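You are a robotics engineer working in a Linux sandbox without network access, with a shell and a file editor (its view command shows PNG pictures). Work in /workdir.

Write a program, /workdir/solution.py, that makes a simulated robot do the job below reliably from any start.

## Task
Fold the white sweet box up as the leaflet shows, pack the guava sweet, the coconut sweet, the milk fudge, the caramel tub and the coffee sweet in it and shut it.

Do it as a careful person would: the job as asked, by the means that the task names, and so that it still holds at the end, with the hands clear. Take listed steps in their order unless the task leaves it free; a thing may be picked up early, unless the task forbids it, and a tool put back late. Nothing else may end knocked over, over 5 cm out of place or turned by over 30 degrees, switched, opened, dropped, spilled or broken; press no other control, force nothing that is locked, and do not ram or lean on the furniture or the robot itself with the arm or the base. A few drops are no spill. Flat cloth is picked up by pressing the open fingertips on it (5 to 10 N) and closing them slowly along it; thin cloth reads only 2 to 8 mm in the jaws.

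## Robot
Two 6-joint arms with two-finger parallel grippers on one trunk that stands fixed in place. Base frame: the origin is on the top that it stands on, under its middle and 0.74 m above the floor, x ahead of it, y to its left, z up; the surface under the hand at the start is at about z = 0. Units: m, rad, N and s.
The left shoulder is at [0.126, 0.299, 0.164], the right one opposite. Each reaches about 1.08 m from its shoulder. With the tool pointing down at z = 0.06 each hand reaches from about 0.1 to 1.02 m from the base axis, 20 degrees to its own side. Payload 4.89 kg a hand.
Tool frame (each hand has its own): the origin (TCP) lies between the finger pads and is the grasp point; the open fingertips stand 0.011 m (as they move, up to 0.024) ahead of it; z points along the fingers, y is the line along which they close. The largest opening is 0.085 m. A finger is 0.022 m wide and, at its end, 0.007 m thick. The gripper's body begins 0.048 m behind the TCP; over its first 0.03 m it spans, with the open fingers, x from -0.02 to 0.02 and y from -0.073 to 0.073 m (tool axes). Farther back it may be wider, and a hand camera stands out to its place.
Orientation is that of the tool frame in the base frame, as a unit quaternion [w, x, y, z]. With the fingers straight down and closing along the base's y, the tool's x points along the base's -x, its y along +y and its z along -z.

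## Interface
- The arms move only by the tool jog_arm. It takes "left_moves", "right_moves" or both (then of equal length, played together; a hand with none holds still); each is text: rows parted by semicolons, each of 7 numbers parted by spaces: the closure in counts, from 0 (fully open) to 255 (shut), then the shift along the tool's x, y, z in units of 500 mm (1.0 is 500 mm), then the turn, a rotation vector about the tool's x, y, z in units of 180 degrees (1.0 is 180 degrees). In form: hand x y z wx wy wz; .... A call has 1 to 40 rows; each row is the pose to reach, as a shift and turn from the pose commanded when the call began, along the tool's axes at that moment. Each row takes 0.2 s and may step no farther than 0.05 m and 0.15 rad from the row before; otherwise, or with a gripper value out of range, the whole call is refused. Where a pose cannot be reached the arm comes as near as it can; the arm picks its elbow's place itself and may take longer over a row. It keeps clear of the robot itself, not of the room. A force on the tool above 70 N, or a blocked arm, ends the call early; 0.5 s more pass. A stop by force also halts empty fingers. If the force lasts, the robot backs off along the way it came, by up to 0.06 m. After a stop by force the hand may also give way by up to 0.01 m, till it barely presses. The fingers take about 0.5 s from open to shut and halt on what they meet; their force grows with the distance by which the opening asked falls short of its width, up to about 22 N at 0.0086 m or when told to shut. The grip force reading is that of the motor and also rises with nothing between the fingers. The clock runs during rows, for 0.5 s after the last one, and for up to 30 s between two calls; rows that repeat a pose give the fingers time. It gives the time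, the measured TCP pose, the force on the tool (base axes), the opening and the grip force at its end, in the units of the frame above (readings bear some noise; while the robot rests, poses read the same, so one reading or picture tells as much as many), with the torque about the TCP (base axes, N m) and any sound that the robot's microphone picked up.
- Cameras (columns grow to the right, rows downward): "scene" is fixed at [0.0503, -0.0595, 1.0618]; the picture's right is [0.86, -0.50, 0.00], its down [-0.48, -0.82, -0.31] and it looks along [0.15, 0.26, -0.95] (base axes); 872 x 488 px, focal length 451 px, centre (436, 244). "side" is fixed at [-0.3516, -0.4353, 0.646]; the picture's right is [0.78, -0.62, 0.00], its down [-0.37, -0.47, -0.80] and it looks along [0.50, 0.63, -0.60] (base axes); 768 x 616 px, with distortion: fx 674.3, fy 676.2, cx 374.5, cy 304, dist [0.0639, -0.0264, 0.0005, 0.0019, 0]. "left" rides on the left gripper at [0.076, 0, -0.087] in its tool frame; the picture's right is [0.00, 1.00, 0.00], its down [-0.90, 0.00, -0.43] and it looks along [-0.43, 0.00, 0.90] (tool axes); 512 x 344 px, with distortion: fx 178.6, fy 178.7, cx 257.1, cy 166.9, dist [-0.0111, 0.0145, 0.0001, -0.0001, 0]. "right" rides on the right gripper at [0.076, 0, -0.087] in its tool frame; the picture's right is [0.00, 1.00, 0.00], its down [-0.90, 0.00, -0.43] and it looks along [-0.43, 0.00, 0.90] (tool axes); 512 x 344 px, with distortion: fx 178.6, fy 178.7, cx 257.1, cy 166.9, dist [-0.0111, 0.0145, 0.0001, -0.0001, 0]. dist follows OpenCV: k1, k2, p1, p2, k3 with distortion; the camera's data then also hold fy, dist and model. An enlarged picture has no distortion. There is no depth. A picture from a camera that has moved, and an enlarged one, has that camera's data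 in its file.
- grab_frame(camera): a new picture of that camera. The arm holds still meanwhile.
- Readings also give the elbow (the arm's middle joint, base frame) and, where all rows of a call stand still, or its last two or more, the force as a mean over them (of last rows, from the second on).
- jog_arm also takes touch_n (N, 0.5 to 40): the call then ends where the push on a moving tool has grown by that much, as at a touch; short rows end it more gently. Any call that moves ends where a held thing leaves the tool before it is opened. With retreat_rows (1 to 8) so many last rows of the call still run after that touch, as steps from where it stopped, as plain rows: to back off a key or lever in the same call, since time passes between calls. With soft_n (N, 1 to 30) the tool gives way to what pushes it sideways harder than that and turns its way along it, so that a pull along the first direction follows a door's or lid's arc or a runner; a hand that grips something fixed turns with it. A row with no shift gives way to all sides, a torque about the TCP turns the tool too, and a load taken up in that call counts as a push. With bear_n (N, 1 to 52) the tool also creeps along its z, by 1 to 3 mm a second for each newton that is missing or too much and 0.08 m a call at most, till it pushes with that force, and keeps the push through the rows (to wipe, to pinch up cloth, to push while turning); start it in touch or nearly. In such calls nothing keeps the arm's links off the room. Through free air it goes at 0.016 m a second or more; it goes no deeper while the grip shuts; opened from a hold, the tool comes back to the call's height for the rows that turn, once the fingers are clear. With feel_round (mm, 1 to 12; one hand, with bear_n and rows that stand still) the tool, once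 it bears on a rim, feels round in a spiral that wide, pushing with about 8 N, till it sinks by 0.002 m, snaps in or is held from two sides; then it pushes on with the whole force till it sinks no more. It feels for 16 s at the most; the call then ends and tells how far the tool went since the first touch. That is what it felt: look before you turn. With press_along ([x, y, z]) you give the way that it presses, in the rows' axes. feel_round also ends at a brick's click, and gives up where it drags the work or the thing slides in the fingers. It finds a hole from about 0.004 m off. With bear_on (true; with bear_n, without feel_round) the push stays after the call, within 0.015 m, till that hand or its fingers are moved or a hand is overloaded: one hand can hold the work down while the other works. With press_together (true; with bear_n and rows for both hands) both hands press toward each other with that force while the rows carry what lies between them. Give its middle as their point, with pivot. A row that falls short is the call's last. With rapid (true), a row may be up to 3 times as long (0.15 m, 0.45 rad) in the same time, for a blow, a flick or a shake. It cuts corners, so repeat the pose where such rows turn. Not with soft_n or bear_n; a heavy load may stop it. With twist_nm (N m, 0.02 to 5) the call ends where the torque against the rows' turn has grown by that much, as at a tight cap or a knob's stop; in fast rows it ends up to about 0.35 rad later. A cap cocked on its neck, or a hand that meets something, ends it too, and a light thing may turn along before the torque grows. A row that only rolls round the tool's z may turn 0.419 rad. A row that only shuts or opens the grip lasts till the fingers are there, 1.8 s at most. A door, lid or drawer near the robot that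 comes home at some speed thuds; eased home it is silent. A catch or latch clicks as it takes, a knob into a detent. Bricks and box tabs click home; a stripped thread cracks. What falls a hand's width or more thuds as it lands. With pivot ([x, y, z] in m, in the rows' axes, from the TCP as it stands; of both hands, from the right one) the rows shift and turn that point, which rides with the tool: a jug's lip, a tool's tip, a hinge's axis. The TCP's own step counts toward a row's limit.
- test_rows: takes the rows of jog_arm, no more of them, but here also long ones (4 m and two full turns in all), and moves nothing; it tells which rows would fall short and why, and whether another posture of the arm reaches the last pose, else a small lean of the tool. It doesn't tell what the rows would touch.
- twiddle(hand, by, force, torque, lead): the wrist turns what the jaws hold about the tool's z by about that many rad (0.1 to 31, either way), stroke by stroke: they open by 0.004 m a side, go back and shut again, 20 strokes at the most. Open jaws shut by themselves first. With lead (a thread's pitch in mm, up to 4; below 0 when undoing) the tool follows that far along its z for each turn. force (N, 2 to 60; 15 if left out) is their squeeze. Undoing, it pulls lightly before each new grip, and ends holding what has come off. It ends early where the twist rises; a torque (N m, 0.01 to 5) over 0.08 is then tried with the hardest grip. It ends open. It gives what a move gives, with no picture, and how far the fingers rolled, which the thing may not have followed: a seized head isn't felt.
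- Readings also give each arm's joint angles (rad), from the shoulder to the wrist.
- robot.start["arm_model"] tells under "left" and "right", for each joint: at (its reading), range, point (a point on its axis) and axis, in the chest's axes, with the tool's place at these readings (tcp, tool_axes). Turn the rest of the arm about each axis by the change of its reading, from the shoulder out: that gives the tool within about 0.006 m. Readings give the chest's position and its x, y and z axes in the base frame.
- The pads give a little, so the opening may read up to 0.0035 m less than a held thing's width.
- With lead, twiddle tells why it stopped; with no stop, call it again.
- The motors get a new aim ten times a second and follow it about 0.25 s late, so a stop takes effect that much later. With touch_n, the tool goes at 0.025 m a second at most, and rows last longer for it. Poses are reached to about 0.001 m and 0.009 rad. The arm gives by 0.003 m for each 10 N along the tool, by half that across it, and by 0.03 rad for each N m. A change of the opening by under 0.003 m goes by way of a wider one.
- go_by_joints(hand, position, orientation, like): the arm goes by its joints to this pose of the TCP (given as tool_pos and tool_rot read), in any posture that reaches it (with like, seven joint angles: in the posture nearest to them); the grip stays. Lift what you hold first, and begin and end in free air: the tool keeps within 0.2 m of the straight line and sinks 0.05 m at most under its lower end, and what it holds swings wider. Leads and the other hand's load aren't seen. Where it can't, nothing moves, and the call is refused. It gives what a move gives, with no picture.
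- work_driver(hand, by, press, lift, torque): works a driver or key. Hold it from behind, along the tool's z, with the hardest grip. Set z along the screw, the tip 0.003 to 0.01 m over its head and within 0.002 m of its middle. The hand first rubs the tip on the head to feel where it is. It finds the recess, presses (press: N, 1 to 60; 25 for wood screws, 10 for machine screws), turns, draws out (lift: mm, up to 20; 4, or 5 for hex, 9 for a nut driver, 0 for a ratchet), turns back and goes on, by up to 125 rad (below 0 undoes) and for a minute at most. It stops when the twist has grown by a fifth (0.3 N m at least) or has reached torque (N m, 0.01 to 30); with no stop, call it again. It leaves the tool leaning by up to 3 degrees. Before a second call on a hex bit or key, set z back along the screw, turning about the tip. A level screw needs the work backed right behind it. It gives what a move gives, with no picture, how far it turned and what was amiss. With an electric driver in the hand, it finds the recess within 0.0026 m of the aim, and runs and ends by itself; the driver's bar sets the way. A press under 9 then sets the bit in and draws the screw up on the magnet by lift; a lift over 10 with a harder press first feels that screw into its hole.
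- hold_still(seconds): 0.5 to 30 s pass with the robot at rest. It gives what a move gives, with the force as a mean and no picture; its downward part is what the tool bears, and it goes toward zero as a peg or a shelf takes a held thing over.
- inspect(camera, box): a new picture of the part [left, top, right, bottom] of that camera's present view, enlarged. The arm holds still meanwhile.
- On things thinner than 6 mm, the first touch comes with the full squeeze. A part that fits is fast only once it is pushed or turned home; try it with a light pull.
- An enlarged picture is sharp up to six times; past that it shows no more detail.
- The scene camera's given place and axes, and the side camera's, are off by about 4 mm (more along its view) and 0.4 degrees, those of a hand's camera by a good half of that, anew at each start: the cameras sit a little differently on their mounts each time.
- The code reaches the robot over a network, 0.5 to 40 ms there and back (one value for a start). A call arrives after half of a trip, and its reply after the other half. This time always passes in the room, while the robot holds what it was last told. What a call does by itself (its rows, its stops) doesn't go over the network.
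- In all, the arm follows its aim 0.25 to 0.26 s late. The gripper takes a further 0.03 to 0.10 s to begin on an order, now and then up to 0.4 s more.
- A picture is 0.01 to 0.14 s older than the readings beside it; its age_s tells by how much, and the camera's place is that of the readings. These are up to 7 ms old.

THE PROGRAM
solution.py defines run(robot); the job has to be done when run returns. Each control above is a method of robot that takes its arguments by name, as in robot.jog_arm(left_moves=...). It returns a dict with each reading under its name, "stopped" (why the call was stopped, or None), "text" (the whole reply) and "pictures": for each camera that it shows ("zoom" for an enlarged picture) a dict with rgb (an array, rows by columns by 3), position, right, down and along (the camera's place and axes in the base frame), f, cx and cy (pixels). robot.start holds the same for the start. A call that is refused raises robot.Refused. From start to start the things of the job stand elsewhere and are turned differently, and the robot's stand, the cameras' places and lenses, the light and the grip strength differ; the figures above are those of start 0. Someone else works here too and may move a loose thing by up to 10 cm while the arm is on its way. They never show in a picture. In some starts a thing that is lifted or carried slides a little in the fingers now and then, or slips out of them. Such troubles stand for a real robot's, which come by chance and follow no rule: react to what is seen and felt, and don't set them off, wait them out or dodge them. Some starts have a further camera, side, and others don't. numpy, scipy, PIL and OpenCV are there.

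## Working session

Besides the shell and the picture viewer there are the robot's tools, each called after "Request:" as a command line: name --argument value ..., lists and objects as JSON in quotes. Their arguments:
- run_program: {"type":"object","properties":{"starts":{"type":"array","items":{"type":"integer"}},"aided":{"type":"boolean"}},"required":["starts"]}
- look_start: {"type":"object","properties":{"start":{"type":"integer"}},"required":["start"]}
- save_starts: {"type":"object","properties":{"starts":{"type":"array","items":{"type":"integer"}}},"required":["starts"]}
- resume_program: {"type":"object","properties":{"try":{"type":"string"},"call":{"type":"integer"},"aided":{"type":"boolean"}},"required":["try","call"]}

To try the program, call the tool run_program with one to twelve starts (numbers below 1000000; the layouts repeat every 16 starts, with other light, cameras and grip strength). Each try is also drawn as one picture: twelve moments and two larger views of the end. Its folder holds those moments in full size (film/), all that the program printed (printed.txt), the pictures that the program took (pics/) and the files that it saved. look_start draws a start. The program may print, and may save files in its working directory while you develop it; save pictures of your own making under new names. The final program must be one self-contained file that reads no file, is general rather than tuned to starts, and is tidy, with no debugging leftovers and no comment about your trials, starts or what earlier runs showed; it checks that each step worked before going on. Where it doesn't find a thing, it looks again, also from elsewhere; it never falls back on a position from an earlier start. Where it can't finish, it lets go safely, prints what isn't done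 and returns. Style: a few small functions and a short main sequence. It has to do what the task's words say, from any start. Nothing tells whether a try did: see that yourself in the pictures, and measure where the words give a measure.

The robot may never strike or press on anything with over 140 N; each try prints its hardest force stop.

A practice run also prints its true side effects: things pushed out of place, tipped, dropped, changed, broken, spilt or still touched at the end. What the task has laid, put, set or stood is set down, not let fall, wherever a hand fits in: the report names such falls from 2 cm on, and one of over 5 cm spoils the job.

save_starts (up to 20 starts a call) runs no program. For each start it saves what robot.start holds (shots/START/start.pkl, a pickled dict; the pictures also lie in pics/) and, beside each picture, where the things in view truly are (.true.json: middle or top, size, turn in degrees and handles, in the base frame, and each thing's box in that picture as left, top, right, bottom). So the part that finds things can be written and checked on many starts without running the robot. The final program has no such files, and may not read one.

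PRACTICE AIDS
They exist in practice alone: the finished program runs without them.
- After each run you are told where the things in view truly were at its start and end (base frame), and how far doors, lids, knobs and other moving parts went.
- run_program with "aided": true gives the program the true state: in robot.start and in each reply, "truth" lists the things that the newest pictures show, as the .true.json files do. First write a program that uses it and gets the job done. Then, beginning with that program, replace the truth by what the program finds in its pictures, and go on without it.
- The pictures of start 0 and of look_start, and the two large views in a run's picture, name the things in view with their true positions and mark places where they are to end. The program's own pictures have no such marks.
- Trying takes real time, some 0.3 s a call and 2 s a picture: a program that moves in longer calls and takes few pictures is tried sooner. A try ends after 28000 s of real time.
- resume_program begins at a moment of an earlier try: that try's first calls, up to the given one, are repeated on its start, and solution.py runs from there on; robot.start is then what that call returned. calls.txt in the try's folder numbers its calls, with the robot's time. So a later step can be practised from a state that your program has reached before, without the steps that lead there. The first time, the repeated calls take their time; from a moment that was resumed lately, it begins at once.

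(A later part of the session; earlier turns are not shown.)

```bash
cd /workdir && cat src/c_fold.py src/d_pack.py
```

```text
# ---------------------------------------------------------------- holding and carrying

PARK = {LEFT: TABLE.tool(-190, 200, 120, -90, -10), RIGHT: TABLE.tool(215, 130, 130, 90, 5)}
JAWS_ACROSS_WALL = {LEFT: -90, RIGHT: 90}


def park(arms, hand):
    arms.rise(hand)
    arms.go(hand, PARK[hand])


def pin(arms, hand, box, x, y, posture, depth=6.5):
    """Hold the base down with the shut fingers; posture is (yaw, lean_x, lean_y) on the table."""
    spot = box.moved(x, y, -box.yaw)
    touch = spot.tool(0, 0, 3, *posture)
    inward = touch[1][:, 2] / -touch[1][2, 2] * [0.75, 0.75, 1] / 1000
    arms.go(hand, *[spot.tool(0, 0, z, *posture) for z in (85, 10, 7, 5, 3)],
            *[shifted(touch, inward * mm) for mm in (2, 4, 3 + depth)], STAY)
    say(arms, 'pin', hand)  # dev
    require(arms.force(hand)[2] > 4 and arms.tips(hand)[2] < 0.02, "the base is not held down")


def pinch(arms, hand, what, *way, least=1.5, most=5.5):
    """Go along way, shut the jaws at its end and check that card is between them."""
    arms.go(hand, *way[:-1], shut(way[-1]), STAY, STAY)
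    say(arms, 'pinch ' + what, hand)  # dev
    require(least < arms.gap(hand) < most, f"the {what} is not between the fingers")


def frames_through(box, *goals):
    frames = []
    for goal in goals:
        count = 1 + int(abs(goal.yaw - box.yaw) / 6)
        frames += [Frame(*place) for place in np.linspace(box.place, goal.place, count + 1)[1:]]
        box = goal
    return frames


def carry_by_wall(arms, hand, box, goals, y, lean_y, leans):
    """Slide and turn the box by a side wall, gripped at y; leans are the wall's at first and at last."""
    side, frames = SIDE[hand], frames_through(box, *goals)

    def at(frame, lean, height, gap, out=0):
        position, axes, grip = frame.tool(0, 0, height, JAWS_ACROSS_WALL[hand], 0, lean_y, gap)
        tilt = frame.axes @ about("y", side * lean) @ frame.axes.T
        return frame.point(side * (91.5 + out), y, 1.5) + tilt @ (position - frame.origin), tilt @ axes, grip

    pinch(arms, hand, "side wall", at(box, leans[0], 85, 40), STAY, *[at(box, leans[0], 22, gap) for gap in (40, 20, 8, 3)])
    arms.go(hand, *[shut(at(frame, lean, 22, 3)) for frame, lean in zip(frames, np.linspace(*leans, len(frames) + 1)[1:])],
            STAY, step=0.015)
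    say(arms, 'carried', hand)  # dev
    end, out = (goals[-1], leans[1]), 10 - leans[1] / 2
    arms.go(hand, at(*end, 22, 12), at(*end, 22, 44, out), STAY, at(*end, 85, 44, out))


def carry_by_front(arms, hand, box, goals):
    def at(frame, height, gap):
        return frame.tool(40, 81, height, 180, 20, 0, gap)

    pinch(arms, hand, "front wall", at(box, 80, 40), STAY, *[at(box, 18, gap) for gap in (40, 16, 9)], least=7, most=12)
    arms.go(hand, *[shut(at(frame, 18, 9)) for frame in frames_through(box, *goals)], STAY, step=0.01)
    say(arms, 'carried', hand)  # dev
    arms.go(hand, at(goals[-1], 18, 36), STAY, at(goals[-1], 80, 36))


# ---------------------------------------------------------------- walls and ears

def feel_edge(arms, hand, hinge, length, at, push):
    """Set the fingertip down beyond a flat panel and push on its edge.

    hinge has x pointing out along the panel, and at(r, z) is the finger's pose against it.
    Gives how much farther out than thought the edge lies and the r and z of the push, or None.
    """
    z = -0.3
    arms.go(hand, at(length + 7, 70), STAY, *[at(length + 7, height) for height in (8, 5, 3, 1, z)], STAY, STAY, STAY)
    while arms.force(hand)[2] < 1.6 and z > -2.5:
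        z -= 0.6
        arms.go(hand, at(length + 7, z), STAY, STAY, STAY)
    r = length - 1.5
    while r > length - 14:
        arms.go(hand, at(r, z), STAY, STAY, step=0.003)
        force = arms.force(hand) @ hinge.axes[:, 0]
        if force > push:
            free = at(length, z)
            log('   edge', round(float(hinge.local(arms.pose(hand)[0])[0] - hinge.local(free[0])[0]), 1), 'r', round(r - length, 1), 'f', round(force, 1), 'z', round(z, 1))  # dev
            return hinge.local(arms.pose(hand)[0])[0] - hinge.local(free[0])[0], r, z
        r -= (1.5 * push - force) / 3.5
    say(arms, 'no edge', hand)  # dev
    return None


def fold_wall(arms, hand, box, y, lean_y, lean):
    """Lever a side wall up by its edge, then crease it well past upright so that it stays."""
    side, length = SIDE[hand], 49

    def at(r, z, lean=-3):
        return hinge.tool(r + 4.6, 0, z, 90, lean, lean_y * side)

    for attempt in range(5):
        hinge = box.moved(side * 91.5, y + (0, 4, -4)[attempt % 3], 90 - 90 * side)
        edge = feel_edge(arms, hand, hinge, length, at, 8)
        if edge:
            hinge, z = hinge.moved(edge[0], 0), edge[2]
            arms.go(hand, *[at(length * cos(a) - 3, 0.97 * length * sin(a) + z) for a in (0, 2, 5, 9, 14, 20, 27, 33)], STAY)
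            say(arms, 'first', hand)  # dev
            arms.go(hand, at(length + 4, 0.4 * length), at(length + 4, 1.5), at(length - 1, 1.5), step=0.015)
            arms.go(hand, *[at(length * cos(a) - 3, length * (sin(a) - 0.2) + 1.5) for a in (12, 16, 22, 30, 40, 50, 60)], STAY)
            say(arms, 'second', hand)  # dev
            if np.linalg.norm(arms.force(hand)) > 5:
                break
        arms.rise(hand, 30)
    else:
        raise Failed("a side wall does not come up")
    arms.go(hand, *[at(r, z, lean) for r, z in ((-15, 33), (-35, 24), (-41, 14), (-43, 9), (-43, 6))], STAY, step=0.012)
    say(arms, 'over', hand)  # dev
    require(arms.force(hand)[2] > 8, "a side wall is not creased")
    arms.wait(6)
    arms.go(hand, *[at(r, z, lean) for r, z in ((-35, 24), (-12, 34), (12, 36), (12, 75))], step=0.02)
    say(arms, 'set', hand)  # dev


def fold_ear(arms, hand, box, end, lean_y, lean_out):
    """Sweep an ear round against the inside of its wall, pinch the crease, and set the wall upright."""
    side = SIDE[hand]

    def at(inward, beyond, gap, lean=0, z=11):
        """The inner finger's place from the ear's hinge."""
        return box.tool(side * (91.5 - inward + gap / 2), end * (81 + beyond), z,
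                        JAWS_ACROSS_WALL[hand], side * lean_out * lean, lean_y, gap)

    # the ear would jam on the flat panels beside it if its wall leant inward
    arms.go(hand, at(20, -27, 40, z=75), STAY, at(20, -27, 40, z=30), at(4, -27, 32, z=30), at(-6, -27, 30, z=30), STAY,
            at(6, -27, 32, z=30), at(6, -27, 32, z=75))
    say(arms, 'leant', hand)  # dev
    arms.go(hand, at(-58, 22, 8, 1, 75), STAY, at(-58, 22, 8, 1), STAY)
    say(arms, 'beside', hand)  # dev
    arms.go(hand, at(-32, 22, 8, 1), at(-20, 32, 14, 1), at(-5, 41, 22, 1), at(14, 42, 38, 1), at(34, 26, 60, 1),
            at(33, 8, 60, 0.6), at(31, -10, 58, 0.2), at(26, -27, 52), STAY, step=0.01)
    say(arms, 'swept', hand)  # dev
    arms.go(hand, at(15, -27, 28), at(8, -27, 14), at(4, -27, 5), STAY, STAY, STAY)
    say(arms, 'pinched', hand)  # dev
    require(6.3 < arms.gap(hand) < 12, "an ear is not folded in")
    arms.go(hand, *[at(gap - 4, -27, gap) for gap in (24, 38, 52, 62, 70)], STAY, STAY, step=0.015)
    say(arms, 'opened', hand)  # dev
    arms.go(hand, at(60, -30, 70), at(60, -30, 70, z=45), at(52, -22, 70, z=75), step=0.015)
    say(arms, 'ear', hand)  # dev


def raise_front(arms, hand, box):
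    """Lift the front panels by their outer edge till the wall stands."""
    length = 104

    def at(r, z, roll=0):
        return hinge.tool(r + 5.4, 0, z, 85, -2, roll)

    def lift(r, z):
        arms.go(hand, at(r, z + 1, 10), at(r, z + 2, 20), at(r - 0.5, z + 3, 30), STAY, STAY)
        say(arms, 'rolled', hand)  # dev
        for angles in ((8, 12, 16), (20, 25, 30), (36, 42, 48), (54, 60, 66)):
            bends = [(a, a + min(a, 22)) for a in angles]
            arms.go(hand, *[at(r - length + 51 * cos(a) + 53 * cos(b) + 1.5 * sin(b), z + 51 * sin(a) + 53 * sin(b) - 11, 30)
                            for a, b in bends], STAY, STAY, STAY, step=0.008)
            say(arms, f'up{angles[-1]}', hand)  # dev
            if angles[-1] <= 30 and np.linalg.norm(arms.force(hand)) < 2.5:
                return False
        return True

    for attempt in range(5):
        hinge = box.moved((12, 7, 15)[attempt % 3], 84, 90)
        edge = feel_edge(arms, hand, hinge, length, at, 6 + attempt / 2)
        if edge and lift(*edge[1:]):
            return
        arms.rise(hand, 30)
    raise Failed("the front wall does not come up")


def over_front(hinge, r, z, gap=0, lean=0):
    """The jaws across the front wall, with the inner finger's face at r from its hinge."""
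    axes = hinge.axes @ about("y", lean) @ about("z", 90) @ DOWN
    return jaws(hinge.point(r + gap / 2 * cos(lean), 0, z - gap / 2 * sin(lean)), axes[:, 2], axes[:, 1], gap)


def roll_over(arms, hand, hinge):
    """Fold the rim and the inner wall down over the ears."""
    arms.go(hand, *[over_front(hinge, *place) for place in ((10, 86), (-11, 84, 0, 8), (-27, 77, 0, 12))], STAY, step=0.01)
    say(arms, 'up', hand)  # dev
    arms.go(hand, *[over_front(hinge, -27, 77, gap, 12 - gap / 10) for gap in range(6, 49, 6)], STAY)
    for place in ((-33, 68.7, 48, 7), (-36.5, 56, 48, 6), (-35.6, 43.4, 42, 4), (-30.5, 32, 35, 2),
                  (-27, 22, 31), (-27, 13, 31), (-24, 6, 27)):
        arms.go(hand, over_front(hinge, *place), STAY, step=0.006)
        say(arms, f'at{place[1]}', hand)  # dev
        require(arms.force(hand)[2] < 22, "the inner wall does not go down")
    squeeze(arms, hand, hinge)


def squeeze(arms, hand, hinge):
    for middle, z in ((-7, 6), (-4, 6), (-2, 7), (0, 8), (0, 11), (1, 14)):     # the arm helps the inner finger
        arms.go(hand, shut(over_front(hinge, middle - 5, z, 10)), STAY, STAY, STAY)
        say(arms, 'squeeze', hand)  # dev
        if arms.gap(hand) < 12:
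            break
    require(arms.gap(hand) < 12, "the inner wall does not close on the ears")
    arms.go(hand, over_front(hinge, -8, z, 10), over_front(hinge, -18, z, 30), STAY, STAY, over_front(hinge, -18, 75, 30))
    say(arms, 'open', hand)  # dev


def lock_tabs(arms, hand, hinge, clicks):
    """Press on the rim; if the tabs stick, draw the inner wall down between the sliding fingers."""
    for _ in range(3):
        arms.go(hand, *[hinge.tool(-5, 12, z, 90) for z in (75, 75, 75, 57)])
        for z in (52, 49, 46, 43):
            arms.go(hand, hinge.tool(-5, 12, z, 90), STAY, STAY)
            say(arms, f'rim{z}', hand)  # dev
        arms.rise(hand, 35)
        if arms.heard.count("click") >= clicks + 2:
            return
        places = ((75, 30), (75, 30), (20, 30), (20, 0), (20, 0), (20, 0), (17, 0), (15, 6), (13, 6), (12, 9), (12, 30), (12, 30), (75, 30))
        arms.go(hand, *[over_front(hinge, -3.5 - gap / 2, z, gap) for z, gap in places])
    raise Failed("the tabs do not click home")


def fold_front(arms, hand, box):
    hinge, clicks = box.moved(12, 84, 90), arms.heard.count("click")
    raise_front(arms, hand, box)
    roll_over(arms, hand, hinge)
    lock_tabs(arms, hand, hinge, clicks)


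# ---------------------------------------------------------------- the lid

def lid_frame(box, back, bend):
    """The lid's hinge and axes, with the back wall raised by back and the lid bent on by bend."""
    return box.point(0, -84 - 49 * cos(back), 1.5 + 49 * sin(back)), box.axes @ about("x", -back - bend)


def on_flap(box, back, bend, fold, r, gap, x=0):
    hinge, lid = lid_frame(box, back, bend)
    flap = lid @ about("x", -fold)
    return jaws(hinge + (lid @ [x, -158, 0] - flap[:, 1] * r) / 1000, flap[:, 1], flap[:, 2], gap)


def raise_lid(arms, hand, box):
    """Crease the back wall by swinging the lid up by its flap; it springs back to about half-way."""
    pinch(arms, hand, "lid flap", on_flap(box, 0, 0, 0, 70, 60), STAY, on_flap(box, 0, 0, 0, 18, 60), on_flap(box, 0, 0, 0, 18, 3))
    arms.go(hand, *[shut(on_flap(box, a, min(a / 2, 14), min(0, 51 - a), 18, 3)) for a in range(10, 91, 10)], STAY, step=0.03)
    say(arms, 'lid up', hand)  # dev
    arms.wait(3)
    arms.go(hand, *[shut(on_flap(box, a, a / 5 - 4, min(0, 51 - a), 18, 3)) for a in (80, 70, 60, 50, 45)], STAY, step=0.03)
    arms.go(hand, on_flap(box, 45, 5, 0, 18, 85), STAY, on_flap(box, 45, 5, 0, 70, 85))
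    say(arms, 'free', hand)  # dev


def facing_lid(box):
    """The left hand behind the open lid, its camera on top."""
    hinge, lid = lid_frame(box, 40, 5)
    return jaws(hinge + lid @ [-10, -235, 25] / 1000, lid[:, 1], lid[:, 0], 60)


def fold_wing(arms, hand, box, side):
    """Turn a wing up between the fingers, as far as they fit under it."""
    hinge, lid = lid_frame(box, 45, 5)

    def at(fold, gap=3, off=0):
        wing = lid @ about("y", -side * fold)
        along = wing @ about("z", side * 10)[:, 1]
        tips = hinge + (lid @ [side * 88, -116, 0] + wing[:, 0] * side * 36 - along * off) / 1000
        return jaws(tips, along, -side * wing[:, 2], gap)

    pinch(arms, hand, "lid wing", at(0, 85, 95), STAY, at(0, 85), at(0))
    arms.go(hand, *[shut(at(a)) for a in range(8, 137, 8)], STAY, turn=0.14)
    say(arms, 'rolled', hand)  # dev
    arms.go(hand, *[shut(at(a)) for a in range(128, 87, -8)], STAY, turn=0.14)
    arms.go(hand, at(84, 30), at(76, 30), STAY, at(76, 30, 95))
    say(arms, 'free', hand)  # dev


def crease_wing(arms, hand, box, side):
    """Take the lid's edge between the fingers, sweep the standing wing over and pinch it flat."""
    hinge, lid = lid_frame(box, 43, 5)
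    along = lid @ about("z", side * 24)[:, 1]

    def at(inward, above, gap, off=0):
        """The upper finger's place from the wing's hinge; the free lid hangs about 20 mm lower."""
        tips = hinge + lid @ [side * (88 - inward), -118 - off, above - gap / 2] / 1000
        return jaws(tips, along, -side * lid[:, 2], gap)

    arms.go(hand, at(-20, 20, 33, 80))
    for low in (4, -5, 11):
        arms.go(hand, at(-34, low, 33, 20), at(-34, low, 33), STAY)
        say(arms, 'beside', hand)  # dev
        arms.go(hand, at(-6, low, 33), at(4, 32, 31), at(12, 29, 27), at(17, 25, 23), at(21, 20, 18), STAY, STAY, step=0.006)
        say(arms, 'swept', hand)  # dev
        creased = side * arms.force(hand) @ box.axes[:, 0] > 2
        if creased:
            arms.go(hand, at(21, 10, 10), at(21, 3.5, 5), STAY, STAY, STAY)
            say(arms, 'pinched', hand)  # dev
            arms.wait(6)
        arms.go(hand, at(20, 20, 22), at(6, 22, 30), at(-10, 12, 40), at(-30, 6, 40), STAY, step=0.015)
        if creased:
            arms.go(hand, at(-26, 16, 40, 80), facing_lid(box))
            say(arms, 'creased', hand)  # dev
            return
    raise Failed("a lid wing is not creased")


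def fold_flap(arms, hand, box):
    """Crease the flap only part of the way: its spring is what keeps the lid shut."""
    def at(back, fold, r=22, gap=3):
        return on_flap(box, back, 3, fold, r, gap, x=40)

    pinch(arms, hand, "lid flap", at(42, 0, 75, 85), at(42, -32, 70, 85), STAY, at(42, -32, 22, 85), at(42, -32))
    arms.go(hand, *[shut(at(np.interp(a, (40, 100), (42, 28)), a)) for a in np.linspace(-24, 100, 18)], STAY, turn=0.14)
    say(arms, 'bent', hand)  # dev
    arms.wait(3)
    arms.go(hand, *[shut(at(np.interp(a, (65, 100), (38, 28)), a)) for a in np.linspace(100, 65, 6)],
            at(38, 60, 22, 40), STAY, at(38, 60, 75, 40))
    say(arms, 'free', hand)  # dev


def behind_lid(box, back, bend, along, rise, off=0):
    """The shut fingers, raised by rise, with their tips on the lid's outer face."""
    hinge, lid = lid_frame(box, back, bend)
    axes = box.axes @ about("x", -rise)
    depth = 1.5 + off + 4.2 * abs(cos(back + bend - rise))
    return jaws(hinge + lid @ [0, -along, -depth] / 1000, axes[:, 1], axes[:, 2])


def on_lid(box, slope, beyond, tilt, gap=0, off=0):
    """One finger on top of the nearly shut lid, beyond mm short of its front edge."""
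    hinge, lid = lid_frame(box, 88, 92 - slope)
    axes = lid @ about("x", tilt)
    tips = hinge + (lid @ [0, beyond - 158, -1.5] + axes[:, 2] * gap / 2 - axes[:, 1] * off) / 1000
    return jaws(tips, axes[:, 1], axes[:, 2], gap)


def astride_flap(box, slope, fold, tilt, off=0):
    """One finger on the lid and the other on the flap's face, 24 mm below its crease."""
    beyond = -24 * cos(tilt + fold) / cos(tilt)
    return on_lid(box, slope, beyond, tilt, beyond * sin(tilt) + 24 * sin(tilt + fold) + 3, off)


def lower_lid(arms, box):
    """The left hand pushes the lid over while the right one keeps the box from sliding."""
    def fence(off, z):
        return box.tool(0, 94.4 + off, z, 90, 0, 38)

    arms.go(RIGHT, fence(30, 100), STAY, fence(10, 18), fence(0, 18), STAY)
    say(arms, 'fence', 'right')  # dev
    arms.go(LEFT, behind_lid(box, 35, 0, 250, 8), behind_lid(box, 0, 0, 230, 0, 10), behind_lid(box, 0, 0, 140, 0, 10),
            behind_lid(box, 20, 0, 120, 0), behind_lid(box, 45, 0, 100, 8), STAY)
    for stretch in (((60, 5), (75, 10), (88, 15), (90, 25), (90, 37)), ((90, 47),), ((90, 54), (90, 60), (90, 66))):
        arms.go(LEFT, *[behind_lid(box, back, bend, np.interp(bend, (25, 66), (100, 70)), (back + bend - 5) / 5)
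                          for back, bend in stretch], STAY, step=0.015)
        say(arms, f's{stretch[-1]}', 'left')  # dev
        require(np.linalg.norm(arms.force(LEFT)) < 12, "the lid does not come down")
    arms.go(RIGHT, fence(20, 40), fence(45, 100), box.tool(0, 130, 125, 0, 0, 10, 60))


def tuck_flap(arms, box):
    """The right hand bends the flap in behind the front wall and presses the lid home."""
    hand, axes = RIGHT, box.axes @ about("x", -25)

    def fence(y, z):
        return jaws(box.point(0, y, z), axes[:, 1], axes[:, 2])

    arms.go(hand, *[astride_flap(box, 24, 58, 68, off) for off in (25, 8, 2)], STAY)
    say(arms, 'on lid', hand)  # dev
    arms.go(LEFT, behind_lid(box, 90, 66, 50, 30, 12), fence(-105, 75), fence(-100, 36), fence(-92, 36), fence(-88, 36), STAY)
    for place in ((23, 60, 67), (22, 70, 60), (21, 82, 51), (20, 93, 43), (19, 103, 36), (16, 103, 36), (13, 103, 36), (11.5, 101, 37)):
        arms.go(hand, astride_flap(box, *place), STAY, STAY)
        say(arms, f'v{place}', hand)  # dev
    arms.go(hand, on_lid(box, 11, 23, 50, 36), on_lid(box, 10, 24, 70, 36), on_lid(box, 9, 25, 88, 30), on_lid(box, 9, 25, 88), STAY)
    for slope in (5, 2, 0):
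        arms.go(hand, on_lid(box, slope, 25, 90 - slope), STAY)
        say(arms, f'press{slope}', hand)  # dev
    arms.wait(5)
    arms.go(LEFT, fence(-120, 40), fence(-200, 100))
    arms.go(hand, on_lid(box, 0, 25, 90, 0, 20), STAY, on_lid(box, 0, 25, 90, 0, 90))
    say(arms, 'off', hand)  # dev


# ---------------------------------------------------------------- the sweets

# name: (width in the jaws, place in the box, lean of the wrist that clears the walls and the other arm)
SWEETS = {"guava sweet": (36, (-30, 30), 20), "coconut sweet": (48, (-52, -31), 20), "milk fudge": (44, (0, -31), 10),
          "caramel tub": (48, (52, -31), 0), "coffee sweet": (34, (30, 30), 20)}
OVER_BOX = TABLE.tool(190, 200, 150, -90, 20)
BOX_FLOOR, BOARD_TOP, SWEET_HEIGHT = 3, 9, 17.5


def floor_under(eyes, sweet):
    if np.all(np.abs(eyes.box.local(sweet.origin)[:2]) < (92, 84)):
        return BOX_FLOOR
    return BOARD_TOP if np.all(np.abs(eyes.board.local(sweet.origin)[:2]) < (52, 236)) else 0


def lean_for(name, sweet):
    return SWEETS[name][2] if sweet.y < 400 else 20


def round_sweet(name, frame, z, lean, wider=0):
    """The hand whose fingers end at z once they hold the sweet, with its jaws wider open than that."""
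    width = SWEETS[name][0]
    return opened(frame.tool(0, 0, z, 0, lean, 0, width), width + wider)


def close_in(eyes, name, sweet):
    """Come down over a sweet, and follow it if it has moved. Gives its frame, or None if it is lost."""
    arms, high = eyes.arms, True
    for _ in range(8):
        height = 100 if high else 38
        view = eyes.view(RIGHT, round_sweet(name, sweet, height, lean_for(name, sweet), 18))
        seen, score = search_sweet(view, name, floor_under(eyes, sweet) + SWEET_HEIGHT, sweet, (108, 108))
        spotted(arms, name, height, seen, score)  # dev
        there = score > 1.05 and seen.distance(sweet) < 10
        if there and not high:
            return seen
        if not high:
            arms.rise(RIGHT, 62)
        elif score <= 1.05:
            return None
        sweet, high = seen if score > 1.05 else sweet, not there
    return None


def find_sweet(eyes, name):
    """Look along the board from several places and into the box, and close in on what is seen."""
    board, box = eyes.board, eyes.box
    searches = [(board.moved(0, y, -90).tool(0, 0, 200, 0, 20, 0, 85), board, (110, 250)) for y in (-50, -170, 50)]
    searches.insert(1, (box.moved(0, 20).tool(0, 0, 130, 0, 20, 0, 85), box, (66, 72)))
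    for pose, middle, reach in searches:
        top = floor_under(eyes, middle) + SWEET_HEIGHT
        sweet, score = search_sweet(eyes.view(RIGHT, pose), name, top, middle, reach)
        spotted(eyes.arms, name, 'far', sweet, score)  # dev
        sweet = close_in(eyes, name, sweet) if score > 0.65 else None
        if sweet:
            return sweet
    raise Failed(f"the {name} is not to be seen")


def pick_up(arms, name, sweet, floor, lean):
    width = SWEETS[name][0]
    for z in (floor + 19, floor + 9, floor + 4):
        arms.go(RIGHT, round_sweet(name, sweet, z, lean, 16), STAY)
        require(arms.force(RIGHT)[2] < 4, f"a finger meets something beside the {name}")
    pinch(arms, RIGHT, name, *[round_sweet(name, sweet, floor + 4, lean, wider) for wider in (8, 3, 0)], least=width - 4, most=width + 3)
    arms.go(RIGHT, shut(round_sweet(name, sweet, 75, lean)), STAY)
    require(arms.gap(RIGHT) > width - 4, f"the {name} has slipped out")


def set_down(arms, eyes, name, slot, lean):
    """Carry the sweet over its place, allow for how it sits in the jaws, and lower it till it rests."""
    view = eyes.view(RIGHT, shut(round_sweet(name, slot, 75, lean)))
    require(arms.gap(RIGHT) > SWEETS[name][0] - 4, f"the {name} has slipped out")
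    held, score = search_sweet(view, name, 71 + SWEET_HEIGHT, slot, (12, 12))
    spotted(arms, name, 'held', held, score)  # dev
    aim = slot.moved(-slot.local(held.origin)[0], 0) if score > 0.8 else slot
    arms.go(RIGHT, shut(round_sweet(name, aim, 60, lean)))
    for z in (21, 14, 11, 8.5, 6.5):
        arms.go(RIGHT, shut(round_sweet(name, aim, z, lean)), STAY, STAY, step=0.02)
        if arms.force(RIGHT)[2] > 2:
            break
    say(arms, f'down {z}', RIGHT)  # dev
    arms.go(RIGHT, round_sweet(name, aim, z + 1, lean, 7), STAY, STAY, round_sweet(name, aim, 60, lean, 7))


def lies_in(eyes, name, slot, lean):
    view = eyes.view(RIGHT, round_sweet(name, slot, 95, lean, 7))
    sweet, score = search_sweet(view, name, BOX_FLOOR + SWEET_HEIGHT, slot, (15, 15))
    spotted(eyes.arms, name, 'laid', sweet, score)  # dev
    return score > 0.9 and sweet.distance(slot) < 8


def pack(arms, eyes, name):
    for _ in range(6):
        slot = eyes.find_box(RIGHT, OVER_BOX).moved(*SWEETS[name][1])
        sweet = find_sweet(eyes, name)
        if sweet.distance(slot) < 8:
            return arms.rise(RIGHT)
        lean = lean_for(name, sweet)
        try:
            pick_up(arms, name, sweet, floor_under(eyes, sweet), lean)
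            set_down(arms, eyes, name, slot, lean)
        except Failed as trouble:
            print(f"Trying again: {trouble}.")
            log('RETRY', trouble)  # dev
            arms.withdraw(RIGHT)
            continue
        if lies_in(eyes, name, slot, lean):
            return None
    raise Failed(f"the {name} does not get into the box")
```

```bash
cd /workdir && cat src/b_see.py src/b_vote.py src/b_watch.py src/z_dev.py
```

```text
# ---------------------------------------------------------------- the blank

def symmetric(*half):
    return [*half, *[(-x, y) for x, y in half[::-1]]]


def blank_panels():
    """name: (parent, nearest point of its hinge line, corners), in mm on the flat blank."""
    panels = {"base": (None, (0, 1), symmetric((91.5, -84), (91.5, 84))),
              "front": ("base", (0, 84), symmetric((93, 84), (93, 135))),
              "rim": ("front", (0, 135), symmetric((88, 135), (88, 140.5))),
              "inner": ("rim", (0, 140.5), symmetric((88, 140.5), (85, 188))),
              "back": ("base", (0, -84), symmetric((92, -84), (92, -133))),
              "lid": ("back", (0, -133), symmetric((88, -133), (88, -291))),
              "flap": ("lid", (0, -291), symmetric((83, -291), (71, -332)))}
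    for side in (-1, 1):
        wall = ("wall", side)
        half = {wall: ("base", (91.5, 0), [(91.5, -81), (140.5, -81), (140.5, 81), (91.5, 81)]),
                ("tab", side): ("inner", (0, 188), [(31, 188), (33, 191), (65, 191), (67, 188)]),
                ("wing", side): ("lid", (88, 0), [(88, -140), (98, -143), (112, -158), (128.5, -184), (128.5, -268), (88, -284)])}
        for end, tip in ((-1, 136.5), (1, 142)):
            corners = [(94.5, 81), (94.5, tip), (128, tip), (138.5, tip - 20), (138.5, 81)]
            half["ear", side, end] = (wall, (0, end * 81), np.multiply(corners, (1, end)))
        panels.update({name: (parent, np.multiply(hinge, (side, 1)), np.multiply(corners, (side, 1)))
                       for name, (parent, hinge, corners) in half.items()})
    return panels


def along_outline(corners, spacing):
    """Evenly spaced points on a polygon, with the direction of its side at each."""
    points, directions = [], []
    for start, end in zip(np.array(corners, float), np.roll(corners, -1, axis=0)):
        length = np.linalg.norm(end - start)
        count = max(1, round(length / spacing))
        points += [start + (end - start) * (k + 0.5) / count for k in range(count)]
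        directions += [(end - start) / length] * count
    return np.array(points), np.array(directions)


PANELS = blank_panels()
EDGES = np.array([[index, *point, z, *(point + direction), z]
                  for index, (_, _, corners) in enumerate(PANELS.values())
                  for point, direction in zip(*along_outline(corners, 4)) for z in (-1.5, 1.5)])


def fold_up(state, panel, points):
    """Where points of the flat blank lie for a state (x, y, yaw, and each panel's angle)."""
    turns, shifts = {None: about("z", state[2])}, {None: np.array([state[0], state[1], 1.5])}
    for (name, (parent, hinge, _)), angle in zip(PANELS.items(), state[3:]):
        hinge = np.array([*hinge, 0.0])
        turn = cv2.Rodrigues(np.array([hinge[1], -hinge[0], 0]) * np.radians(angle) / np.hypot(*hinge[:2]))[0]
        turns[name], shifts[name] = turns[parent] @ turn, shifts[parent] + turns[parent] @ (hinge - turn @ hinge)
    turns, shifts = (np.array([table[name] for name in PANELS])[np.asarray(panel, int)] for table in (turns, shifts))
    return ((turns @ points[..., None])[..., 0] + shifts) / 1000


# ---------------------------------------------------------------- pictures

def ramp(values, low, high):
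    return np.clip((values - low) / (high - low), 0, 1)


def sample(image, pixels):
    pixels = np.clip(pixels, -9, 9999).astype(np.float32)
    rows = pixels.reshape(-1, pixels.shape[-2], 2)
    return cv2.remap(image, rows, None, cv2.INTER_LINEAR, borderValue=np.nan).reshape(pixels.shape[:-1])


def colour_cast(picture):
    """How far the log colours of the table, the commonest warm thing in view, are off plain wood."""
    logs = np.log(picture["rgb"].reshape(-1, 3) + 8.0)
    warmth = logs[:, 0] - logs[:, 2]
    warm = (warmth > 0.12) & (warmth < 0.65) & (logs[:, 1] > 4.4)
    wood = np.median((logs - logs[:, 1:2])[warm], axis=0)
    return wood - (0.13, 0, -0.25)


class View:
    """A picture without distortion and colour cast; mount is its camera's shift (mm) and turn."""

    def __init__(self, picture, flip, cast, hand=None, mount=np.zeros(6)):
        self.hand, self.mount, self.position = hand, mount, picture["position"] * flip
        self.axes = np.column_stack([picture[name] * flip for name in ("right", "down", "along")])
        self.lens = np.array([[picture["f"], 0, picture["cx"] - 0.5],
                              [0, picture.get("fy", picture["f"]), picture["cy"] - 0.5], [0, 0, 1]])
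        rgb = cv2.undistort(picture["rgb"].astype(np.float32), self.lens, np.array(picture.get("dist", np.zeros(5))))
        self.red, self.green, self.blue = cv2.split(np.float32(np.log(cv2.GaussianBlur(rgb, (0, 0), 0.6) + 8) - cast))
        self.wood = ramp(self.red - self.blue, 0.04, 0.32)

    def pixels(self, points):
        local = ((points - self.position) @ self.axes - self.mount[:3] / 1000) @ cv2.Rodrigues(np.radians(self.mount[3:]))[0]
        return local @ self.lens[:2].T / np.maximum(local[..., 2:], 0.01)


def silhouette(view, state):
    """The rows of EDGES that bound the box in this view, their pixels and the outward normals."""
    points, ahead = (view.pixels(fold_up(state, EDGES[:, 0], EDGES[:, k:k + 3])) for k in (1, 4))
    cover = np.zeros(np.multiply(view.wood.shape, 3), np.float32)
    for index, (_, _, corners) in enumerate(PANELS.values()):
        slab = np.array([(x, y, z) for x, y in corners for z in (-1.5, 1.5)])
        hull = cv2.convexHull(np.int32(np.round(3 * view.pixels(fold_up(state, [index], slab)))))
        cv2.fillConvexPoly(cover, hull, 1)
    normals = (ahead - points) @ [[0, 1], [-1, 0]]
    normals /= np.linalg.norm(normals, axis=1, keepdims=True) + 1e-9
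    normals *= np.where(sample(cover, 3 * (points + 2 * normals)) > 0.5, -1, 1)[:, None]
    inside, beside, outside = (sample(cover, 3 * (points + k * normals)) for k in (-2, 0.8, 3))
    bounding = (inside > 0.5) & (beside < 0.5) & (outside < 0.5)
    return EDGES[bounding], points[bounding], normals[bounding]


def match_edges(view, state, reach):
    """For each point of the silhouette, the nearest step from card to wood within reach pixels."""
    edges, points, normals = silhouette(view, state)
    if not len(edges):
        return edges, points, normals, 0
    offsets = np.arange(-reach - 2, reach + 2.1, 0.5)
    lines = points[:, None] + offsets[:, None] * normals[:, None]
    wood, light = sample(view.wood, lines), sample(view.green, lines)
    step = (wood[:, 8:] - wood[:, :-8] > 0.55) & (light[:, :-8] > np.maximum(light[:, 8:] - 0.35, 4.2))
    crossing = step & (wood[:, 4:-4] <= 0.5) & (wood[:, 5:-3] > 0.5)
    with np.errstate(all="ignore"):
        places = np.where(crossing, offsets[4:-4] + 0.5 * (0.5 - wood[:, 4:-4]) / (wood[:, 5:-3] - wood[:, 4:-4]), np.inf)
    place = places[np.arange(len(places)), np.abs(places).argmin(axis=1)]
    found = np.isfinite(place)
    bare = np.sum(sample(view.wood, points - 2.5 * normals) > 0.7)
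    return edges[found], points[found] + place[found, None] * normals[found], normals[found], bare


def fit_box(views, state, spread, mount_spread=np.zeros(6)):
    """Fit the state and the views' mounts to the views; the spreads say how well they are known.

    Gives the state, or None if it stays uncertain or much of its outline lies on bare wood.
    """
    size, mounts = len(state), {view.hand: view.mount for view in views}
    prior, spread = np.hstack([state, *mounts.values()]), np.hstack([spread, *[mount_spread] * len(mounts)])
    guess, free = prior.copy(), np.flatnonzero(spread)

    def misses(vector):
        for view in views:
            view.mount = vector[size:].reshape(-1, 6)[list(mounts).index(view.hand)]
        return np.concatenate([((view.pixels(fold_up(vector[:size], edges[:, 0], edges[:, 1:4])) - pixels) * normals).sum(axis=1)
                               for view, (edges, pixels, normals, _) in zip(views, matches)])

    for reach in (12, 10, 8, 6, 4, 3, 2, 2, 2):
        matches = [match_edges(view, guess[:size], reach) for view in views]
        miss = misses(guess)
        slopes = np.column_stack([(misses(guess + 0.01 * np.eye(len(guess))[k]) - miss) / 0.01 for k in free])
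        weighted = slopes.T / (1 + (3 * miss / reach) ** 2) ** 2 / (reach / 2) ** 2
        covariance = np.linalg.inv(weighted @ slopes + np.diag(spread[free] ** -2.0))
        guess[free] -= covariance @ (weighted @ miss + (guess - prior)[free] / spread[free] ** 2)
        miss = misses(guess)
    doubt = np.max(np.sqrt(np.diag(covariance)[:3]) * (1, 1, 2))
    agreement = len(miss) / (1 + len(miss) + sum(match[3] for match in matches))
    FIT[:] = doubt, agreement, len(miss)  # dev
    return guess[:size] if doubt < 2 and agreement > 0.8 else None


# ---------------------------------------------------------------- searching

def rectangle(length, width):
    return np.multiply([(1, -1), (1, 1), (-1, 1), (-1, -1)], (length / 2, width / 2))


def disc(width):
    return np.array([(cos(a), sin(a)) for a in range(0, 360, 12)]) * width / 2


def across(corners, spacing, offsets, z):
    """Points (mm) all round an outline, at each of the offsets outward from it."""
    points, directions = along_outline(corners, spacing)
    outward = directions @ [[0, -1], [1, 0]] * np.sign(cv2.contourArea(np.float32(corners), True))
    return np.insert([points + offset * outward for offset in offsets], 2, z, axis=2)


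def sample_placed(view, image, points, places):
    """An image of the view at a thing's points (mm), for each place (x, y, yaw) of the thing."""
    turned = (points[..., :1] + 1j * points[..., 1:2]) * np.exp(1j * np.radians(places[:, 2]))
    world = np.stack([turned.real + places[:, 0], turned.imag + places[:, 1], 0 * turned.real + points[..., 2:]], axis=-1)
    return sample(image, view.pixels(world / 1000))


def best_place(score, middle, reach, step):
    """Search a grid of places round middle, then finer ones round its best. Gives a place and its score."""
    best, reach, step = np.array([middle], float), np.array(reach, float), np.array(step, float)
    for keep in (30, 4, 1):
        grid = np.meshgrid(*[np.arange(-count, count + 1) * size for count, size in zip(np.round(reach / step), step)])
        places = np.unique((best[:, None] + np.stack(grid, axis=-1).reshape(-1, 3)).reshape(-1, 3).round(3), axis=0)
        scores = np.concatenate([score(part) for part in np.array_split(places, 1 + len(places) // 250)])
        best, reach, step = places[np.argsort(-scores)[:keep]], np.minimum(reach, step * 2 / 3), step / 3
    return best[0], scores.max()


def search_wood(views, outline, *region):
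    """Where an outline best parts the wood outside it from a thing that is not wood."""
    def score(places):
        inside, outside = np.concatenate([sample_placed(view, view.wood, outline, places) for view in views], axis=1)
        return np.nan_to_num(outside - inside - 0.5 * (inside > 0.85)).mean(axis=0)
    return best_place(score, *region)


def box_outline(angles):
    flat = [across(corners, 25, (-9, 9), 0) for _, _, corners in PANELS.values()]
    return np.concatenate([fold_up([0, 0, 0, *angles], [index], points) * 1000 for index, points in enumerate(flat)], axis=1)


# name: (outline, printed line, strength of its colour from the log colours)
LABELS = {"guava sweet": (rectangle(52, 36), rectangle(47.8, 32), lambda r, g, b: (r - 1.5 * g + 0.5 * b).clip(0.08)),
          "coconut sweet": (disc(48), disc(40.7), lambda r, g, b: np.minimum(r, b)),
          "milk fudge": (rectangle(44, 44), rectangle(40, 38), lambda r, g, b: (np.minimum(r, g) - b).clip(0.27)),
          "caramel tub": (disc(48), disc(40.7), lambda r, g, b: (b - np.maximum(r, g)).clip(0.05)),
          "coffee sweet": (rectangle(54, 34), rectangle(49.2, 29), lambda r, g, b: (g - np.maximum(r, b)).clip(0.02))}
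DARK_PRINT = ("coconut sweet", "milk fudge")


def search_sweet(view, name, top, near, reach):
    """Where round the frame near a sweet's colour best ends at its outline, with its line inside.

    Gives a frame whose x is the long axis, turned toward -y if it has a choice, and a score up to 2.
    """
    outline, line, colour = LABELS[name]
    strength, light = colour(view.red, view.green, view.blue), view.green * (1 if name in DARK_PRINT else -1)
    edge, line = across(outline, 10, (-6, -2, 2, 4), top - 8), across(line, 5, (-1.6, 0, 1.6), top)

    def score(places):
        deep, inside, outside, clear = sample_placed(view, strength, edge, places)
        before, on, beyond = sample_placed(view, light, line, places)
        contrasts = (deep - clear) / 0.1, (inside - outside) / 0.4, (np.minimum(before, beyond) - on).clip(0) / 0.06
        return np.dot((0.6, 0.4, 1), [np.nan_to_num(np.tanh(contrast)).mean(axis=0) for contrast in contrasts])

    turn = 0 if len(outline) > 4 else 45 if np.ptp(np.ptp(outline, axis=0)) == 0 else 90
    (x, y, yaw), best = best_place(score, (*near.place[:2], -90), (*reach, turn), (6, 6, 15) if turn else (3, 3, 1))
    return Frame(x, y, yaw), best


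# ---------------------------------------------------------------- keeping track

LOOK = {LEFT: TABLE.tool(-100, 195, 140, -90, -15), RIGHT: TABLE.tool(165, 190, 140, 90, 15)}
LOOK_BACK = TABLE.tool(220, 150, 160, 0, 15)
ELSEWHERE = np.array([(0, 0, 0), (0, 0, 0.05), (0, -0.03, 0.07)])       # shifts of a pose for further looks


class Eyes:
    """Looks with the hand cameras, and keeps where the box and the board lie and how the box is folded."""

    def __init__(self, arms):
        self.arms, self.box, self.board = arms, None, None
        self.angles = dict.fromkeys(PANELS, 0)
        self.casts, self.mounts = {}, {hand: np.zeros(6) for hand in HANDS}

    def view(self, hand, pose):
        self.arms.go(hand, pose, STAY)
        camera = self.arms.real[hand]
        reply = self.arms.robot.grab_frame(camera=camera)
        snapped(self.arms, camera, self.angles, reply)  # dev
        picture = reply["pictures"][camera]
        cast = self.casts.setdefault(camera, colour_cast(picture))
        return View(picture, self.arms.flip, cast, hand, self.mounts[hand])

    def fit(self, views, mount_spread=np.zeros(6), play=2.5):
        """Fit the box to the views from its last place, or else from the best place round that."""
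        angles = np.array(list(self.angles.values()))
        spread = np.r_[50, 50, 20, np.where(angles, play, 0)]
        state = fit_box(views, np.r_[self.box.place, angles], spread, mount_spread)
        if state is None:
            log('   searching', FIT)  # dev
            place, _ = search_wood(views, box_outline(angles), self.box.place, (120, 120, 32), (10, 10, 4))
            state = fit_box(views, np.r_[place, angles], spread, mount_spread)
        if state is not None:
            self.box = Frame(*state[:3])
        fitted(self.arms, state)  # dev
        return state

    def find_box(self, hand, pose=None):
        for shift in ELSEWHERE:
            if self.fit([self.view(hand, shifted(pose or LOOK[hand], shift))]) is not None:
                return self.box
        raise Failed("the box is not to be seen")

    def guide(self, hand, action, *arguments, pose=None):
        """Let the hand act on the box; if that fails it draws back, looks again and repeats it."""
        for _ in range(2):
            try:
                return action(self.arms, hand, self.box, *arguments)
            except Failed as trouble:
                print(f"Trying again: {trouble}.")
                log('RETRY', trouble)  # dev
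                self.arms.withdraw(hand)
                self.find_box(hand, pose)
        return action(self.arms, hand, self.box, *arguments)


def log(*a):
    with open('log.txt', 'a') as f: print(*a, file=f)
def truth_line(r, m=False):
    out = []
    for t in r.get('truth') or []:
        n = t['name']
        if n == 'white sweet box': out.append(f"BOX {[round(v*1000*k) for v, k in zip(t['centre'], (1, -1 if m else 1, 1))]} {((-t['yaw'] if m else t['yaw'] - 180) + 135) % 360 - 135:.0f} t{t['tilt']}")
        elif 'now' in t and abs(t['now']) > 0.7: out.append(f"{''.join(w[0] for w in n[16:].split())}={t['now']:.0f}")
    return '; '.join(out[:1] + sorted(out[1:]))
def thing(r, n): return next((t for t in r.get('truth') or [] if t['name'] == n), None)
def extra(r):
    keys = ('time', 'left_', 'right_', 'chest', 'left joints', 'right joints', 'head')
    return ' | '.join(l for l in r['text'].split('\n') if l and not l.startswith(keys) and 'stops so far' not in l)
def say(arms, tag, h):
    L = arms.now
    log(f"[{L['time']:.1f}] {tag} {h[0]}: p={np.round(arms.pose(h)[0]*1000).astype(int).tolist()} F={np.round(arms.force(h),1).tolist()} w={arms.gap(h):.1f} || {truth_line(L, arms.flip[1] < 0)}".replace(', ', ','))
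def keep(arms, **more):
    import json
    r = arms.now
    if extra(r) and not more: log(f"   [{r['time']:.1f}] !", extra(r)[:170])
    d = {k: v for k, v in r.items() if k not in ('pictures', 'text')}
    d.update(flip=arms.flip, goal=arms.goal, aim=arms.aim, same={h: arms.aim[h] is arms.goal[h] for h in HANDS}, **more)
    with open('states.txt', 'a') as f: print(json.dumps(d, default=lambda a: np.asarray(a).tolist()), file=f)
RESUME = {}
def restore(arms):
    import glob, json
    L = arms.now
    if L['time'] <= 0: return
    for f in sorted(glob.glob('/workdir/runs/*/states.txt'))[::-1]:
        m = [r for r in map(json.loads, open(f)) if 'aim' in r and 'time' in r and abs(r['time'] - L['time']) < 0.3 and all(np.abs(np.array(r[h + '_tool_pos']) - L[h + '_tool_pos']).max() < 5e-4 for h in HANDS)]
        m = [r for r in m if 'step' in r] or m
        if m:
            m = m[-1]; un = lambda v: (np.array(v[0]), np.array(v[1]), v[2])
            if m.get('flip', [1, 1])[1] < 0: arms.mirror()
            arms.goal = {h: un(v) for h, v in m['goal'].items()}
            arms.aim = {h: arms.goal[h] if m['same'][h] else un(v) for h, v in m['aim'].items()}
            RESUME.update(m); log('restored', f, m.get('step')); return
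    log('NOT restored')
FIT = [0, 0, 0]; KNOWN = {}
def dump(eyes):
    return dict(box=eyes.box and eyes.box.place, board=eyes.board and eyes.board.place, angles=list(eyes.angles.values()), casts=eyes.casts, mounts=eyes.mounts)
def undump(eyes, d):
    eyes.box, eyes.board = Frame(*d['box']), Frame(*d['board']); eyes.angles = dict(zip(PANELS, d['angles']))
    eyes.casts = {k: np.array(v) for k, v in d['casts'].items()}; eyes.mounts = {k: np.array(v) for k, v in d['mounts'].items()}
def mark(arms, eyes, step):
    log(f"[{arms.now['time']:.1f}] STEP {step}"); keep(arms, step=step, eyes=dump(eyes))
def skipped(arms, eyes, index):
    if RESUME:
        if index < int(RESUME['step']): return True
        undump(eyes, RESUME['eyes']); RESUME.clear()
    mark(arms, eyes, index); return False
def snapped(arms, camera, angles, reply=None):
    import sys
    f = sys._getframe(2); names = []
    while f and f.f_code.co_name != 'run': names.append(f.f_code.co_name); f = f.f_back
    for t in (reply or {}).get('truth') or []: KNOWN[t['name']] = t
    KNOWN['tag'] = '/'.join(n for n in names[::-1] if n not in ('find_box', '<listcomp>'))
    keep(arms, tag=KNOWN['tag'], cam=camera, angles=list(angles.values()), truth=(reply or {}).get('truth'))
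def fitted(arms, state):
    t = KNOWN.get('white sweet box'); e = ''
    if t and state is not None:
        e = state[:3] - [*(np.array(t['centre']) * arms.flip * 1000)[:2], t['yaw'] - 180 if arms.flip[1] > 0 else -t['yaw']]; e[2] = (e[2] + 180) % 360 - 180; e = f'err {e.round(1).tolist()}'
    log(f"[{arms.now['time']:.1f}] see {KNOWN.get('tag')} {None if state is None else state[:3].round().astype(int).tolist()} d{FIT[0]:.1f} q{FIT[1]:.2f} n{FIT[2]} {e}".replace(', ', ','))
def spotted(arms, name, how, seen, score):
    t = KNOWN.get(name); e = f"err {(seen.place[:2] - (np.array(t['centre']) * arms.flip * 1000)[:2]).round(1).tolist()} z{t['centre'][2]} t{t.get('tilt')}" if t else ''
    log(f"[{arms.now['time']:.1f}] spot {name[:4]} {how} {seen.place.round().astype(int).tolist()} s{score:.2f} {e}".replace(', ', ','))
```

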